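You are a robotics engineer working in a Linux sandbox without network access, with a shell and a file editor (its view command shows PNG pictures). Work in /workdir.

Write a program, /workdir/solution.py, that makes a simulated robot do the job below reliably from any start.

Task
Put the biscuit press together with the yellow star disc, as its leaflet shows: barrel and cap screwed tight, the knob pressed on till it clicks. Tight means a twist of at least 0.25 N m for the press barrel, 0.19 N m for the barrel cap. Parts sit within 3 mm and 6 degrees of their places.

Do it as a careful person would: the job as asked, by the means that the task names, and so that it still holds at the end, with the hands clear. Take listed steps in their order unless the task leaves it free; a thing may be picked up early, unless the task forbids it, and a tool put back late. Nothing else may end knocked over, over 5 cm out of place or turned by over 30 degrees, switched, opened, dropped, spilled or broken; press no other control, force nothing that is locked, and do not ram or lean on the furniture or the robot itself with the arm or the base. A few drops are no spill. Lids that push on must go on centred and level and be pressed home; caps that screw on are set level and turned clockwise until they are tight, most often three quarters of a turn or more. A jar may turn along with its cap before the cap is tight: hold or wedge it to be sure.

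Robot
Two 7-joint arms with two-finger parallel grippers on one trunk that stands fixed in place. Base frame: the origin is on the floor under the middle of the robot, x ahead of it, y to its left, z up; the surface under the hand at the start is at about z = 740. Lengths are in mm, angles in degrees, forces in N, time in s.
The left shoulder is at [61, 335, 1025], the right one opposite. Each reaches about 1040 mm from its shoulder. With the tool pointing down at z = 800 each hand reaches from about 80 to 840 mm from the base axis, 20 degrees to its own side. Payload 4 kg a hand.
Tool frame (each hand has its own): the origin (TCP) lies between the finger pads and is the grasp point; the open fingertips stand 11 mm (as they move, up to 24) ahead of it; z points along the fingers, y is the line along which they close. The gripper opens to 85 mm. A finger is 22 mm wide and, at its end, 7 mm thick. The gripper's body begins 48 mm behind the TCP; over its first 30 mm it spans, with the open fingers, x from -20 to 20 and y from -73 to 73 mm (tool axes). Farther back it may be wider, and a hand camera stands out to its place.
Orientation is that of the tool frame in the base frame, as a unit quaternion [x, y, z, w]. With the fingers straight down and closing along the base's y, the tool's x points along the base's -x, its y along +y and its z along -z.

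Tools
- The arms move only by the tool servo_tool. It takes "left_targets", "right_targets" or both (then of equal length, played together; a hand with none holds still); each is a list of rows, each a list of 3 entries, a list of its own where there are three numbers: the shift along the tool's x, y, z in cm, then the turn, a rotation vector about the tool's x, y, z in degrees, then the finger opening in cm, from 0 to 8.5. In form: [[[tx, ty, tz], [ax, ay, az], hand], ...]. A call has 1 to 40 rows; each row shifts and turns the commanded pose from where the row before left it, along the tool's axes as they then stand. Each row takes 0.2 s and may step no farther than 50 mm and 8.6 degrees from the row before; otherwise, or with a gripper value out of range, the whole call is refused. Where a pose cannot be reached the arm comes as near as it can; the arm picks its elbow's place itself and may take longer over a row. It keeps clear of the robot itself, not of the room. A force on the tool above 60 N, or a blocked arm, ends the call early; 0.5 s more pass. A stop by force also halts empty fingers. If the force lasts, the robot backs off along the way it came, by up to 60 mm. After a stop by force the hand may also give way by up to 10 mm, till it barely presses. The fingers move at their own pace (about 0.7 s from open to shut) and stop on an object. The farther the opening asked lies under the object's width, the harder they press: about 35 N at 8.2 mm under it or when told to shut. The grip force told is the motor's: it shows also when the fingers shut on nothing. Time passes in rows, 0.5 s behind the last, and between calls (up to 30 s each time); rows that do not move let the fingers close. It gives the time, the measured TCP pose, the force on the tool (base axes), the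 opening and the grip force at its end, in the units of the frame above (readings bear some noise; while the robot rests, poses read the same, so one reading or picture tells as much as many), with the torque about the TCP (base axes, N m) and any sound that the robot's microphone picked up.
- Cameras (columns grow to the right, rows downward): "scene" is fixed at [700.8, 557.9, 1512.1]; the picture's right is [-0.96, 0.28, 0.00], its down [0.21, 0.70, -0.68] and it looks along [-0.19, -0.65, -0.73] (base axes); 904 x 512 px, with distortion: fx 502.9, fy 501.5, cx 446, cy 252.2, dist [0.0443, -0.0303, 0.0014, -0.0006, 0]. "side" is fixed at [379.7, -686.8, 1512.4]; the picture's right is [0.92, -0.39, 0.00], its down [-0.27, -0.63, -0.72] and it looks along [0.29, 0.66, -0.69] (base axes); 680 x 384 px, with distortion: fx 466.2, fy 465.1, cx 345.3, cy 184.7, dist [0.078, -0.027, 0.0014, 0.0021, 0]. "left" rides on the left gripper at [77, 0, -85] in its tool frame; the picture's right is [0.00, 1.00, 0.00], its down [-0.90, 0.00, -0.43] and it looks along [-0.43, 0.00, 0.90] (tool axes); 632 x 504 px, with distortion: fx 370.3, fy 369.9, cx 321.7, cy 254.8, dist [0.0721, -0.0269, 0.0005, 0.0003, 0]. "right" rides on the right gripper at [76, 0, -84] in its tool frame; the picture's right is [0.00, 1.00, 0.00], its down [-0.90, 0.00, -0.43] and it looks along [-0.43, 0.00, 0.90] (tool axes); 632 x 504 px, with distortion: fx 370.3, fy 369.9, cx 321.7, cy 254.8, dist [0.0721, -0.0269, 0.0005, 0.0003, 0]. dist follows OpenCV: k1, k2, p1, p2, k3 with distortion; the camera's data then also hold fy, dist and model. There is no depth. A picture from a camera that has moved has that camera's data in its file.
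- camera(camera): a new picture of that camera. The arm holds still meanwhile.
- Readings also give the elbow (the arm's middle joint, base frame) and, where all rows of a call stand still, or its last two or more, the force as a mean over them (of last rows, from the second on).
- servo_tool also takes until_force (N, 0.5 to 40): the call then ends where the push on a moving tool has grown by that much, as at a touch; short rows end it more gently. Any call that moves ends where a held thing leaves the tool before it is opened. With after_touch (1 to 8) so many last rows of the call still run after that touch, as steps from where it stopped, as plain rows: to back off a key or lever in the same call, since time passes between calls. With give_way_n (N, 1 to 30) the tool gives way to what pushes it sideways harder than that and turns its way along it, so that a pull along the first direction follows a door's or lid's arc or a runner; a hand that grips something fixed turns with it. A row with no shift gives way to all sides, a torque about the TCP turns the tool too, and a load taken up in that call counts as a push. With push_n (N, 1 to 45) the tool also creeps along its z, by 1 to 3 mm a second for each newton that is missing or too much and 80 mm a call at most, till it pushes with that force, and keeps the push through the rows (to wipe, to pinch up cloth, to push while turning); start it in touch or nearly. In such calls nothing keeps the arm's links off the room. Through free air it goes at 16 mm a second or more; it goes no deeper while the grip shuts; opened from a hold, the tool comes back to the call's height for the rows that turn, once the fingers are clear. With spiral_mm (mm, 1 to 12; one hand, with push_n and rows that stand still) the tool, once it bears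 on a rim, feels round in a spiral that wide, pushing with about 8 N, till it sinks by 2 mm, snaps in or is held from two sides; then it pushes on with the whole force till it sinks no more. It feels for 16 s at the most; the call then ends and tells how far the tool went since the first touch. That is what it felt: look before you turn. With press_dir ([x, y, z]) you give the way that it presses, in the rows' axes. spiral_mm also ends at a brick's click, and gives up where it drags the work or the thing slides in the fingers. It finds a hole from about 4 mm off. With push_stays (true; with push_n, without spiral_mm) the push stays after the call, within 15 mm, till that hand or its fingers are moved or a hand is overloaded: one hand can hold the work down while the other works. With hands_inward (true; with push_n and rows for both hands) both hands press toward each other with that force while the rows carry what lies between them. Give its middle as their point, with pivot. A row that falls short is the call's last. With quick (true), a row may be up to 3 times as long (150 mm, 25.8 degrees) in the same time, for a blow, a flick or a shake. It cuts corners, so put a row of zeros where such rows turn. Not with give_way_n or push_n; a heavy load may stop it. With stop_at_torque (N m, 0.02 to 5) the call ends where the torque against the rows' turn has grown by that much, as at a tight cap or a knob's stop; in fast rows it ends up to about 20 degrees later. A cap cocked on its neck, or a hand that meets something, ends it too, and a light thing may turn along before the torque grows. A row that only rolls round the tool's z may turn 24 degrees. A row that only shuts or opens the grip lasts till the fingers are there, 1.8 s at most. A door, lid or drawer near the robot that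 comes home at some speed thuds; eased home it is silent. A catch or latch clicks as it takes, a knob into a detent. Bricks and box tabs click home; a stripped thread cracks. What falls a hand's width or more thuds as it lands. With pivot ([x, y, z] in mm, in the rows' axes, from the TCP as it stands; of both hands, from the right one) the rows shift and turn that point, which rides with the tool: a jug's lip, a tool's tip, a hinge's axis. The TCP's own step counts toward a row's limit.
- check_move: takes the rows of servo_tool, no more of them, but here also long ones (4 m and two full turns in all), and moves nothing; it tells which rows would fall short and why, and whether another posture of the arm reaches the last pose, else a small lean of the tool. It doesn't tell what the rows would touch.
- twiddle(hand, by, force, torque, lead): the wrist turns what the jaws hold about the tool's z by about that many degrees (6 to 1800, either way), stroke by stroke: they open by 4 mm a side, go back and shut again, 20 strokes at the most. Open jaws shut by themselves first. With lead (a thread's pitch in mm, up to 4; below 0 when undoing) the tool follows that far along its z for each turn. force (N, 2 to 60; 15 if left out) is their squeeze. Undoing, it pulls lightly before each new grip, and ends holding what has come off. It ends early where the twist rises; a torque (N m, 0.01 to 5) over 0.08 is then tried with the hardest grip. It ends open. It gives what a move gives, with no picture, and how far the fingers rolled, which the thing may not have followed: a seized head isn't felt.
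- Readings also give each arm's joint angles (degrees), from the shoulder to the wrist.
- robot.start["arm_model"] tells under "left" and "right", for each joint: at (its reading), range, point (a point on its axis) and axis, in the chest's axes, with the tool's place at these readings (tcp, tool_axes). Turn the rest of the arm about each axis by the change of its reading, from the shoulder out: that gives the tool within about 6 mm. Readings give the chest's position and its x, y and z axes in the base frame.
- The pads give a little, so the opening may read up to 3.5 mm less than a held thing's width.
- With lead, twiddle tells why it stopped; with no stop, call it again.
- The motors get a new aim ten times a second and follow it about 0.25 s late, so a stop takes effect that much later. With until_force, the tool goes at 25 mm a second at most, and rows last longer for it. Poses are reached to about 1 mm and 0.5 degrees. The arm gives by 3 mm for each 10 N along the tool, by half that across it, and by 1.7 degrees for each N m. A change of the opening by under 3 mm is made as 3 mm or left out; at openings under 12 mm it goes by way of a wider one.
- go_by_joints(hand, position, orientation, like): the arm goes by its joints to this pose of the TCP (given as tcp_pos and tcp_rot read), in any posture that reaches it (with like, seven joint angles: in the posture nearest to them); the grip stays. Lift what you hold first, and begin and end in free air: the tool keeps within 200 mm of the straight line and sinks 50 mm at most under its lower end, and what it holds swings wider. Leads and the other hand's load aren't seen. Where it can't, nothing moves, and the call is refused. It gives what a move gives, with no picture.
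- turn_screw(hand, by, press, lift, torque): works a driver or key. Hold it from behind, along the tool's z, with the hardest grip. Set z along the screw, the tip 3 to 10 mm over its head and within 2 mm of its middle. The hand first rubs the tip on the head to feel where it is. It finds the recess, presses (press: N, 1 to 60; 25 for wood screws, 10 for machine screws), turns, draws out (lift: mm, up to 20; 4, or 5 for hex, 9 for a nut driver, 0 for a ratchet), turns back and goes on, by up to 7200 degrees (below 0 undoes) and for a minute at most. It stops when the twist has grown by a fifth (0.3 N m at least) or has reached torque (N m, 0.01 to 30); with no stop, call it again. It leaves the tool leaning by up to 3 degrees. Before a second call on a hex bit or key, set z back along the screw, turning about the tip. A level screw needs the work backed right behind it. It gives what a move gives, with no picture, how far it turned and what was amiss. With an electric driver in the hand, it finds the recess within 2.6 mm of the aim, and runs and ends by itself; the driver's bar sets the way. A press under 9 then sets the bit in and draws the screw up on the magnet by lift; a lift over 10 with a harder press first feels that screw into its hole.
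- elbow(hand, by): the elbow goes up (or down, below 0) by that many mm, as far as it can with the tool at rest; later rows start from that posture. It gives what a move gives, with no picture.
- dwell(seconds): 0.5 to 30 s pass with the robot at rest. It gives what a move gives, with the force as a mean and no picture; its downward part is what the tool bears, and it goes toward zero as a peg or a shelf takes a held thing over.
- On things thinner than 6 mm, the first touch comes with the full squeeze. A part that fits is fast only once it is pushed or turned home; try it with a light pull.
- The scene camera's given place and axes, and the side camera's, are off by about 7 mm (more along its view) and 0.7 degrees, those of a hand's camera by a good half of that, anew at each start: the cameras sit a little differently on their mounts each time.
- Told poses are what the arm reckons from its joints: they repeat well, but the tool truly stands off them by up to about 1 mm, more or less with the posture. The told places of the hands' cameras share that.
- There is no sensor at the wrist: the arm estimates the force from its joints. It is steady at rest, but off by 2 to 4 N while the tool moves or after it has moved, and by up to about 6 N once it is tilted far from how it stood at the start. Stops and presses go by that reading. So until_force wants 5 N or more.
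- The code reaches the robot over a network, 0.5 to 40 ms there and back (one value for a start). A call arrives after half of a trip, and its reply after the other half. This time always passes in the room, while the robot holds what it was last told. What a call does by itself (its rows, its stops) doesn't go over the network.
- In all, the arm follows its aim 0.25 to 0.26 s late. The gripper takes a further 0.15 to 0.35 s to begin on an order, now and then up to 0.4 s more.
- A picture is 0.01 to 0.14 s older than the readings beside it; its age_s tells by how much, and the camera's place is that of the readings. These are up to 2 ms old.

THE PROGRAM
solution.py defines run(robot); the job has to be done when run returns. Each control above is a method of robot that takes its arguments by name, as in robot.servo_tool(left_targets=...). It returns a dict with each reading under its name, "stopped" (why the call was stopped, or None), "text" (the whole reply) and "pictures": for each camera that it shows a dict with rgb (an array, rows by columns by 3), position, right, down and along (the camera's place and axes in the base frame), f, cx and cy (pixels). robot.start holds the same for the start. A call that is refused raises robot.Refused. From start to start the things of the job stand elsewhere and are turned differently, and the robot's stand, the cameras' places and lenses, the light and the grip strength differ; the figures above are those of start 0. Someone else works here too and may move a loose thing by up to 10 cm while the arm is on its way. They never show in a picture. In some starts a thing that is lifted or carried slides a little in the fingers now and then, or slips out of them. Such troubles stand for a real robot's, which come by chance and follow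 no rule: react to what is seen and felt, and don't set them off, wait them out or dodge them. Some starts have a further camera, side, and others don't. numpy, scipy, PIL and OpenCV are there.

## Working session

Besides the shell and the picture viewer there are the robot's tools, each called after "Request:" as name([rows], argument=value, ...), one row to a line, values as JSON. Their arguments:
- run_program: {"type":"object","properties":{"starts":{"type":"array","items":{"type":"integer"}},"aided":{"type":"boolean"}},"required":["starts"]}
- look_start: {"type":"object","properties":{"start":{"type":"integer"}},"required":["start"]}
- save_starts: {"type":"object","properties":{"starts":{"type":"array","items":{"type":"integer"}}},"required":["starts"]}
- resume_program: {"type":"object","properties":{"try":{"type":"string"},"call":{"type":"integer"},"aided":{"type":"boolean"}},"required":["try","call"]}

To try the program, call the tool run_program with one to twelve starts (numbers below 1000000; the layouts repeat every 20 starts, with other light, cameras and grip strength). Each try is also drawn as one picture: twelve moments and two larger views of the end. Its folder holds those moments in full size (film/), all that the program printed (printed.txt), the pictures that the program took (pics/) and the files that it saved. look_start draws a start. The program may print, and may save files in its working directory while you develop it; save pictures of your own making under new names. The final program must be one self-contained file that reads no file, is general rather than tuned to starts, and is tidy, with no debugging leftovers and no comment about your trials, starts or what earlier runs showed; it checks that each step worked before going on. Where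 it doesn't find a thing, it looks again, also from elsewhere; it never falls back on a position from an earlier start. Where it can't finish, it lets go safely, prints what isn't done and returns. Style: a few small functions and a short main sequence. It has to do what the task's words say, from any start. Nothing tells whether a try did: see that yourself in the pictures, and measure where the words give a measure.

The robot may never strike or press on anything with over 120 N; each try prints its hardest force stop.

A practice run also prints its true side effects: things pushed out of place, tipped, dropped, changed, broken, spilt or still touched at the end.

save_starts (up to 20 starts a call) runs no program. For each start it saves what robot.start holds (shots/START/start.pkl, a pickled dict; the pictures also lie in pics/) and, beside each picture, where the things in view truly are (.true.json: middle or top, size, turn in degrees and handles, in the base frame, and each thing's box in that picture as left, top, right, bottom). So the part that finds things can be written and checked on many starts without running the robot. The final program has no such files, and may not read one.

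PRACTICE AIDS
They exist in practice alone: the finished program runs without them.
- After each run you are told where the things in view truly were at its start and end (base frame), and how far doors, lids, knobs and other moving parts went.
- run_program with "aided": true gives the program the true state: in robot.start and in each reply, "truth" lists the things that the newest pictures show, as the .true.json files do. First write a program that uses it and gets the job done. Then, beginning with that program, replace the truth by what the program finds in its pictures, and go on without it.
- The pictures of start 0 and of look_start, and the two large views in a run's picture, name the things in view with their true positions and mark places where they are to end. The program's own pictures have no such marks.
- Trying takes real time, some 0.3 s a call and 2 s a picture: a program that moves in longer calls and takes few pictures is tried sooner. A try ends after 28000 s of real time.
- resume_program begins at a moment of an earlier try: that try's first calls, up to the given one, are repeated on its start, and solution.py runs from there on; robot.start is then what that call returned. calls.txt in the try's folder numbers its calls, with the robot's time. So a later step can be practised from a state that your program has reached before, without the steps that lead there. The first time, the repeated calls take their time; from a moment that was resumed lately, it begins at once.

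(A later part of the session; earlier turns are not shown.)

```bash
cd /workdir; ls; ls dev runs; cat dev/lib0.py; cat dev/cam.py; cat dev/mont.py
```

```text
dev
pics
runs
shots
solution.py
start0
dev:
cam.py
layouts.py
lib0.py
m1.png
m2.png
m3.png
mont.py

runs:
002_start0
003_start5
004_start5
005_start5
006_start5
007_start0
008_start5
009_start5
010_start5
011_start5
012_start5
013_start18
013_start38
013_start58
import numpy as np, cv2, pickle
from scipy.spatial.transform import Rotation as Rot
np.set_printoptions(precision=2,suppress=True,linewidth=200)
DOWN=np.diag([-1.,1,-1])
def rz(a): return Rot.from_euler('z',a,degrees=True).as_matrix()
def ry(a): return Rot.from_euler('y',a,degrees=True).as_matrix()
def rx(a): return Rot.from_euler('x',a,degrees=True).as_matrix()
STD=('time','left_','right_','chest',"right joints","left joints")
def extra(r): return ' | '.join(l for l in r['text'].split('\n') if not l.startswith(STD))
class Arm:
    def __init__(s,robot,side):
        s.robot,s.side=robot,side; s.last=robot.start; s.grip=min(85,s.last[side+'_gripper_width']); s.sync()
    def sync(s): s.cp,s.cR=s.p,s.R
    def get(s,k): return np.array(s.last[s.side+'_'+k])
    @property
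    def p(s): return s.get('tcp_pos')
    @property
    def R(s): return Rot.from_quat(s.get('tcp_rot')).as_matrix()
    def rows(s,p,R,mm=40,deg=8):
        p0,R0=s.cp,s.cR
        p=np.array(p,float)
        rv=Rot.from_matrix(R0.T@R).as_rotvec()
        n=int(max(1,np.ceil(np.linalg.norm(p-p0)/mm),np.ceil(np.degrees(np.linalg.norm(rv))/deg)))
        out=[]
        for i in range(n):
            Ri=R0@Rot.from_rotvec(rv*i/n).as_matrix()
            out.append([list(Ri.T@(p-p0)/n/10),list(np.degrees(rv/n)),s.grip/10])
        return out
    def show(s,tag):
        r=s.last
        print(s.side[0].upper(),tag,s.p,'yaw %.1f'%np.degrees(np.arctan2(-s.R[1,0],-s.R[0,0])),'F',s.get('wrist_force'),'T',s.get('ft_torque'),'w',s.get('gripper_width'),s.get('gripper_force'),'t',r['time'],'J',s.get('joint angles').round().astype(int),extra(r)[:330])
    def run(s,rows,**kw):
        for i in range(0,len(rows),40):
            s.last=s.robot.servo_tool(**{s.side+'_targets':rows[i:i+40]},**kw)
            if s.last['stopped']: break
        return s.last
    def move(s,p,R=None,mm=40,deg=8,grip=None,**kw):
        if grip is not None: s.grip=grip
        R=s.cR if R is None else R
        p=np.array(p,float)
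        r=s.run(s.rows(p,R,mm,deg),**kw)
        if r['stopped']:
            d=p-s.cp; d/=np.linalg.norm(d)+1e-9
            s.cp=s.cp+d*((s.p-s.cp)@d)
        else: s.cp,s.cR=p,R
        s.show('move %s'%p)
        return r
    def still(s,n=1,grip=None,**kw):
        if grip is not None: s.grip=grip
        r=s.run([[[0,0,0],[0,0,0],s.grip/10]]*n,**kw)
        if kw: s.sync()
        s.show('still')
        return r
    def roll(s,deg,step=12,dz=0,**kw):
        n=int(np.ceil(abs(deg)/step))
        r=s.run([[[0,0,dz/n/10],[0,0,deg/n],s.grip/10]]*n,**kw)
        if r['stopped'] or 'push_n' in kw: s.sync()
        else: s.cR=s.cR@rz(deg); s.cp=s.cp+s.cR[:,2]*dz
        s.show('roll %s'%deg); return r
    def twiddle(s,**kw):
        s.last=s.robot.twiddle(hand=s.side,**kw); s.sync(); s.grip=float(s.get('gripper_width')); s.show('twiddle'); return s.last
    def look(s):
        r=s.robot.camera(camera=s.side); return r
def T(r,name):
    for t in r['truth'] if isinstance(r['truth'],list) else r['truth']['things']:
        if name in t['name']: return t
def tr(robot,*names,cam='scene'):
    r=robot.camera(camera=cam)
    for n in names:
        t=T(r,n); print('    TRUTH',n,t and {k:v for k,v in t.items() if k not in ('name','size','box')})
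    return r
def joints(A,p,R,like=None):
    kw={} if like is None else dict(like=list(map(float,like)))
    A.last=A.robot.go_by_joints(hand=A.side,position=list(map(float,p)),orientation=list(Rot.from_matrix(R).as_quat()),**kw)
    A.cp,A.cR=np.array(p,float),R; A.show('joints')
import json,cv2,numpy as np
class Cam:
    def __init__(s,f):
        s.d=d=json.load(open(f[:-4]+'.json')); s.im=cv2.imread(f)
        s.p=np.array(d['position']); s.R=np.array([d['right'],d['down'],d['along']]).T
        s.K=np.array([[d['f'],0,d['cx']],[0,d['fy'],d['cy']],[0,0,1]]); s.dist=np.array(d['dist'],float)
    def proj(s,P):
        P=np.asarray(P,float); Q=(P.reshape(-1,3)-s.p)@s.R
        x,y=Q[:,0]/Q[:,2],Q[:,1]/Q[:,2]; r=x*x+y*y; k1,k2,p1,p2,k3=s.dist
        g=1+k1*r+k2*r*r
        u=x*g+2*p1*x*y+p2*(r+2*x*x); v=y*g+p1*(r+2*y*y)+2*p2*x*y
        return np.stack([u*s.K[0,0]+s.K[0,2],v*s.K[1,1]+s.K[1,2]],-1).reshape(P.shape[:-1]+(2,))
    def ortho(s,o,a,b,ra,rb,k):
        A,B=np.meshgrid(np.arange(*ra,1/k),np.arange(*rb,1/k))
        uv=s.proj(np.array(o)+A[...,None]*np.array(a)+B[...,None]*np.array(b)).astype(np.float32)
        return cv2.remap(s.im,uv[...,0],uv[...,1],cv2.INTER_CUBIC)
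def grid(im,ra,rb,k,step=20):
    im=im.copy()
    for a in range(ra[0],ra[1],step):
        x=int((a-ra[0])*k); im[::3,x]=(0,0,255); cv2.putText(im,str(a),(x+1,12),0,0.4,(0,0,255),1)
    for b in range(rb[0],rb[1],step):
        y=int((b-rb[0])*k); im[y,::3]=(0,0,255); cv2.putText(im,str(b),(1,y+12),0,0.4,(0,0,255),1)
    return im
import sys,cv2,numpy as np
def mont(files,out,cols,w,h=None,labels=None):
    ims=[]
    for i,f in enumerate(files):
        im=cv2.imread(f) if isinstance(f,str) else f
        if im is None: im=np.zeros((100,100,3),np.uint8)
        hh=h or int(w*0.75)
        s=min(w/im.shape[1],hh/im.shape[0])
        im=cv2.resize(im,None,fx=s,fy=s,interpolation=cv2.INTER_AREA if s<1 else cv2.INTER_CUBIC)
        c=np.zeros((hh,w,3),np.uint8); c[:min(hh,im.shape[0]),:min(w,im.shape[1])]=im[:hh,:w]
        if labels: cv2.putText(c,str(labels[i]),(4,16),0,0.55,(0,0,255),2)
        ims.append(c)
    while len(ims)%cols: ims.append(np.zeros_like(ims[0]))
    cv2.imwrite(out,np.vstack([np.hstack(ims[i:i+cols]) for i in range(0,len(ims),cols)]))
if __name__=='__main__':
    import os
    mont(sys.argv[4:],sys.argv[1],int(sys.argv[2]),int(sys.argv[3]),labels=[os.path.basename(f) for f in sys.argv[4:]])
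```

```bash
cd /workdir; cat solution.py | tail -80; head -c 6000 runs/013_start18/printed.txt
```

```text
        for i in range(n):
            Ri=R0@Rot.from_rotvec(rv*i/n).as_matrix()
            out.append([list(Ri.T@(p-p0)/n/10),list(np.degrees(rv/n)),s.grip/10])
        return out
    def show(s,tag):
        r=s.last
        print(s.side[0].upper(),tag,s.p,'yaw %.1f'%np.degrees(np.arctan2(-s.R[1,0],-s.R[0,0])),'F',s.get('wrist_force'),'T',s.get('ft_torque'),'w',s.get('gripper_width'),s.get('gripper_force'),'t',r['time'],'J',s.get('joint angles').round().astype(int),extra(r)[:330])
    def run(s,rows,**kw):
        for i in range(0,len(rows),40):
            s.last=s.robot.servo_tool(**{s.side+'_targets':rows[i:i+40]},**kw)
            if s.last['stopped']: break
        return s.last
    def move(s,p,R=None,mm=40,deg=8,grip=None,**kw):
        if grip is not None: s.grip=grip
        R=s.cR if R is None else R
        p=np.array(p,float)
        r=s.run(s.rows(p,R,mm,deg),**kw)
        if r['stopped']:
            d=p-s.cp; d/=np.linalg.norm(d)+1e-9
            s.cp=s.cp+d*((s.p-s.cp)@d)
        else: s.cp,s.cR=p,R
        s.show('move %s'%p)
        return r
    def still(s,n=1,grip=None,**kw):
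        if grip is not None: s.grip=grip
        r=s.run([[[0,0,0],[0,0,0],s.grip/10]]*n,**kw)
        if kw: s.sync()
        s.show('still')
        return r
    def roll(s,deg,step=12,dz=0,**kw):
        n=int(np.ceil(abs(deg)/step))
        r=s.run([[[0,0,dz/n/10],[0,0,deg/n],s.grip/10]]*n,**kw)
        if r['stopped'] or 'push_n' in kw: s.sync()
        else: s.cR=s.cR@rz(deg); s.cp=s.cp+s.cR[:,2]*dz
        s.show('roll %s'%deg); return r
    def twiddle(s,**kw):
        s.last=s.robot.twiddle(hand=s.side,**kw); s.sync(); s.grip=float(s.get('gripper_width')); s.show('twiddle'); return s.last
    def look(s):
        r=s.robot.camera(camera=s.side); return r
def T(r,name):
    for t in r['truth'] if isinstance(r['truth'],list) else r['truth']['things']:
        if name in t['name']: return t
def tr(robot,*names,cam='scene'):
    r=robot.camera(camera=cam)
    for n in names:
        t=T(r,n); print('    TRUTH',n,t and {k:v for k,v in t.items() if k not in ('name','size','box')})
    return r
def joints(A,p,R,like=None):
    kw={} if like is None else dict(like=list(map(float,like)))
    A.last=A.robot.go_by_joints(hand=A.side,position=list(map(float,p)),orientation=list(Rot.from_matrix(R).as_quat()),**kw)
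    A.cp,A.cR=np.array(p,float),R; A.show('joints')
def run(robot):
    R=Arm(robot,'right'); L=Arm(robot,'left')
    log=[]
    def shot(A,name):
        r=A.look(); log.append(dict(name=name,side=A.side,pic=r['pictures'][A.side],p=A.p,R=A.R,w=float(A.get('gripper_width')),J=A.get('joint angles'),truth=r['truth']))
    def yawto(A,p,y0,y1):
        for y in np.linspace(y0,y1,int(abs(y1-y0)//100)+2)[1:]: A.move(p,rz(y)@DOWN)
    things={n:np.array(T(robot.start,n)['centre'][:2]+[740.]) for n in ('foot','barrel cap','knob','press barrel','plunger')}
    things['plunger']=np.array(T(robot.start,'press plunger')['centre'][:2]+[740.])
    L.move([350,380,1050],DOWN); R.move([350,-380,1050],DOWN)
    for A,s in ((R,-1),(L,1)):
        f=things['foot']
        A.move(f+[0,0,250],rz(s*30)@DOWN); y0=30
        for y,h,dx,dy in ((30,200,0,0),(120,200,-50,60),(210,200,0,0),(210,120,40,-40),(210,50,0,0),(120,50,0,0),(30,50,0,0),(30,120,0,0),(30,200,60,-80)):
            yawto(A,f+[dx,dy,h],s*y0,s*y); y0=y; shot(A,'foot')
        A.move(f+[0,0,220]); 
        for w in (85,58,46,10,0):
            A.move([380,s*200,900],grip=w); A.still(2); shot(A,'fingers')
        A.move([380,s*200,980],grip=85)
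        if s==1:
            for n in ('barrel cap','knob','press barrel','plunger'):
                p=things[n]; h={'press barrel':85,'plunger':190}.get(n,55)
                A.move(p+[0,0,220],rz(s*20)@DOWN); A.move(p+[0,0,h]); shot(A,n)
                A.move(p+[0,0,h+10],rz(s*20)@ry(-35)@DOWN); shot(A,n)
                A.move(p+[0,0,h+30],rz(s*110)@DOWN); shot(A,n)
                A.move(p+[0,0,h],rz(s*200)@DOWN); shot(A,n)
                A.move(p+[0,0,220],rz(s*110)@DOWN); A.move(p+[0,0,220],rz(s*20)@DOWN)
        A.move([350,s*380,1050],rz(s*20)@DOWN)
    pickle.dump(log,open('log.pkl','wb'))
L move [ 350.  380. 1050.] [ 350.   379.8 1049.7] yaw 0.0 F [0.5 0.3 0.7] T [ 0.06 -0.02 -0.14] w 85.2 0.1 t 2.5 J [-91  12 -93 106  12  75 175] 
R move [ 350. -380. 1050.] [ 350.3 -379.8 1048.6] yaw -0.0 F [ 0.3  0.6 -0.5] T [-0.14 -0.02 -0.02] w 85.2 0.0 t 5.2 J [-91  12 -92 106  12  75 175] 
R move [638. -70. 990.] [637.9 -69.8 989.6] yaw -30.1 F [0.  0.3 0.5] T [-0.04 -0.08 -0.14] w 85.2 0.0 t 8.1 J [ 12  54 -43  40  34  94 112] 
R move [638. -70. 940.] [638.1 -69.9 939.9] yaw -30.3 F [1.5 1.5 0.6] T [-0.43  0.18  0.01] w 85.2 0.1 t 9.0 J [ 10  56 -43  47  34  86 110] 
R move [588. -10. 940.] [588.  -10.2 940. ] yaw -120.3 F [1.9 0.6 0.2] T [-0.08  0.19 -0.17] w 85.2 0.2 t 12.0 J [ 21  50 -26  54  20  80  18] 
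R move [638. -70. 940.] [638.7 -70.6 938.9] yaw 149.9 F [0.7 0.8 0.4] T [-0.3   0.05 -0.04] w 85.2 0.1 t 15.0 J [ 21  51  -8  48   6  82 -57] 
R move [ 678. -110.  860.] [ 678.7 -110.2  858.7] yaw 150.1 F [0.8 0.8 0.1] T [-0.21 -0.03 -0.05] w 85.2 0.1 t 16.1 J [ 17  58  -7  48   6  75 -52] 
R move [638. -70. 790.] [638.8 -70.3 789.3] yaw 150.0 F [0.6 0.4 0.2] T [-0.13 -0.1  -0.19] w 85.2 0.1 t 17.3 J [ 21  58  -6  60   6  62 -58] 
R move [638. -70. 790.] [638.3 -69.8 789.2] yaw -120.1 F [0.  0.  0.3] T [-0.18 -0.07 -0.19] w 85.2 0.1 t 20.3 J [ 13  61 -27  59  26  65  21] 
R move [638. -70. 790.] [637.8 -69.3 789.6] yaw -29.9 F [ 0.7 -0.2  0.3] T [-0.14  0.07 -0.21] w 85.2 0.1 t 23.3 J [  7  66 -45  59  43  70 103] 
R move [638. -70. 860.] [638.2 -69.6 860. ] yaw -30.1 F [0.8 0.3 0.2] T [ 0.02 -0.09 -0.19] w 85.2 0.0 t 24.2 J [  7  61 -46  55  40  77 105] 
R move [ 698. -150.  940.] [ 697.8 -150.2  938.6] yaw -30.0 F [ 0.8  1.9 -0.3] T [-0.38  0.04 -0.11] w 85.2 0.2 t 25.6 J [  5  61 -46  35  39  92 121] 
R move [638. -70. 960.] [638.  -69.6 959.3] yaw -30.1 F [0.3 0.6 0. ] T [-0.17 -0.08  0.02] w 85.2 0.1 t 26.8 J [ 10  56 -48  45  38  90 109] 
R move [ 380. -200.  900.] [ 379.7 -200.4  899.3] yaw -30.1 F [1.3 0.7 0.3] T [-0.19  0.19 -0.17] w 85.2 0.0 t 29.1 J [-22  28 -59 116  31  52  95] 
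R still [ 380.1 -200.1  899.2] yaw -30.1 F [1.3 0.7 0.3] T [-0.17  0.19 -0.18] w 85.2 0.0 t 30.0 J [-21  28 -59 116  31  52  95] 
R move [ 380. -200.  900.] [ 380.1 -200.1  899.2] yaw -30.1 F [1.2 0.7 0.3] T [-0.17  0.18 -0.18] w 57.9 0.0 t 31.2 J [-21  28 -59 116  31  52  95] 
R still [ 380.1 -200.1  899.2] yaw -30.1 F [1.1 0.7 0.3] T [-0.18  0.16 -0.18] w 57.9 0.2 t 32.1 J [-21  28 -59 116  31  52  95] 
R move [ 380. -200.  900.] [ 380.1 -200.1  899.2] yaw -30.1 F [1.2 0.7 0.3] T [-0.17  0.16 -0.17] w 45.9 0.0 t 33.3 J [-21  28 -59 116  31  52  95] 
R still [ 380.1 -200.1  899.2] yaw -30.1 F [1.1 0.7 0.1] T [-0.17  0.17 -0.18] w 45.9 0.1 t 34.2 J [-21  28 -59 116  31  52  95] 
R move [ 380. -200.  900.] [ 380.1 -200.1  899.2] yaw -30.1 F [1.2 0.7 0.3] T [-0.17  0.17 -0.18] w 9.9 0.0 t 35.6 J [-21  28 -59 116  31  52  95] 
R still [ 380.1 -200.1  899.2] yaw -30.1 F [1.  0.7 0.3] T [-0.18  0.15 -0.18] w 9.9 0.1 t 36.5 J [-21  28 -59 116  31  52  95] 
R move [ 380. -200.  900.] [ 380.1 -200.1  899.2] yaw -30.1 F [1.1 0.7 0.3] T [-0.18  0.17 -0.17] w 0.0 29.2 t 37.7 J [-21  28 -59 116  31  52  95] 
R still [ 380.1 -200.1  899.2] yaw -30.1 F [1.2 0.7 0.2] T [-0.18  0.18 -0.18] w 0.0 29.2 t 38.6 J [-21  28 -59 116  31  52  95] 
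R move [ 380. -200.  980.] [ 379.7 -199.6  979.2] yaw -30.1 F [ 0.6  1.3 -1.7] T [-0.28  0.04 -0.2 ] w 63.3 0.1 t 39.6 J [-30  21 -67 108  22  65 104] 
R move [ 350. -380. 1050.] [ 349.5 -379.5 1048.7] yaw -20.0 F [ 1.7  1.4 -0.4] T [-0.23  0.12 -0.07] w 84.9 0.1 t 41.2 J [-88  18 -97 106  18  77 147] 
L move [638. -70. 990.] [625.7 -53.3 991.1] yaw 29.0 F [-0.4  2.2  0.8] T [-0.27 -0.04 -0.08] w 85.2 0.0 t 45.7 J [ 33  68 -49   3  48 110 115] left hand out of reach, approached as far as the arm can: row 14 (row 14: joint 4 at its end (1 is at the shoulder); short by 21.0 mm and 1.0 degrees)
L move [638. -70. 940.] [625.3 -53.8 941.3] yaw 29.0 F [-0.5  1.2  1.7] T [-0.16 -0.03 -0.03] w 85.2 0.1 t 46.8 J [ 26  66 -50  25  45  97 106] 
L move [588. -10. 940.] [577.7   7.5 941.2] yaw 119.1 F [-1.6  1.6  0.7] T [-0.25 -0.26 -0.15] w 85.2 0.1 t 49.8 J [ 16  51 -40  56  31  81  12] 
L move [638. -70. 940.] [625.8 -53.5 941. ] yaw -151.0 F [-2.5  1.9  1. ] T [-0.29 -0.35  0.08] w 85.2 0.0 t 52.8 J [ 30  62 -22  25  19  94 -68] 
L move [ 678. -110.  860.] [650.4 -80.  887.3] yaw -151.2 F [-1.   0.9 -0.2] T [-0.16 -0.07  0.02] w 85.2 0.0 t 54.3 J [ 34  75 -18   4  18 100 -64] left hand out of reach, approached as far as the arm can: row 3 (row 3: joint 4 at its end (1 is at the shoulder); short by 34.0 mm and 0.0 degrees)
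L move [638. -70. 790.] [612.3 -39.6 817.3] yaw -151.3 F [-0.9  1.1 -0.2] T [-0.18 -0.21 -0.08] w 85.2 0.0 t 56.1 J [ 29  61 -13  50  12  69 -68] 
L move [638. -70. 790.] [612.8 -39.4 816.9] yaw 118.8 F [-1.2  0.9  0.5] T [ 0.05 -0.15  0.07] w 85.2 0.1 t 59.1 J [ 23  64 -30  49  28  72  14] 
L move [638. -70. 790.] [612.6 -39.6 816.7] yaw 28.8 F [-1.2  1.8 -0.1] T [-0.25 -0.14 -0.03] w 85.2 0.0 t 62.1 J [ 19  67 -46  49  43  76  98] 
L move [638. -70. 860.] [611.4 -39.6 887.3] yaw 28.9 F [-0.5  1.3  0.1] T [-0.19 -0.14  0.01] w 85.2 0.1 t 63.2 J [ 20  63 -47  44  41  84 101] 
L move [ 698. -150.  940.] [639.6 -78.8 927.1] yaw 28.9 F [-2.   1.7  0.5] T [-0.15 -0.2  -0.07] w 85.2 0.1 t 64.8 J [ 35  73 -43   2  42 104 115] left hand out of reach, approached as far as the arm can: row 3 (row 3: joint 4 at its end (1 is at the shoulder); short by 33.0 mm and 0.0 degrees)
L move [638. -70. 960.] [580.9   2.  945.4] yaw 28.9 F [-0.4  1.6  0.1] T [-0.2  -0.02 -0.13] w 85.2 0.0 t 67.3 J [ 14  53 -48  54  37  84 100] 
L move [380. 200. 900.] [329.4 277.1 878.9] yaw 29.0 F [-0.3  1.1  1.4] T [ 0.   -0.1  -0.17] w 85.2 0.0 t 69.8 J [-40  23 -64 130  31  42 106] 
L still [330.1 277.6 878.8] yaw 28.9 F [-0.4  1.3  0.9] T [-0.12 -0.18 -0.17] w 85.2 0.1 t 71.5 J [-40  23 -64 130  31  42 106] 
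L move [380. 200. 900.] [329.8 277.5 879.2] yaw 29.0 F [-0.6  0.8  0.8] T [-0.12 -0.09 
```

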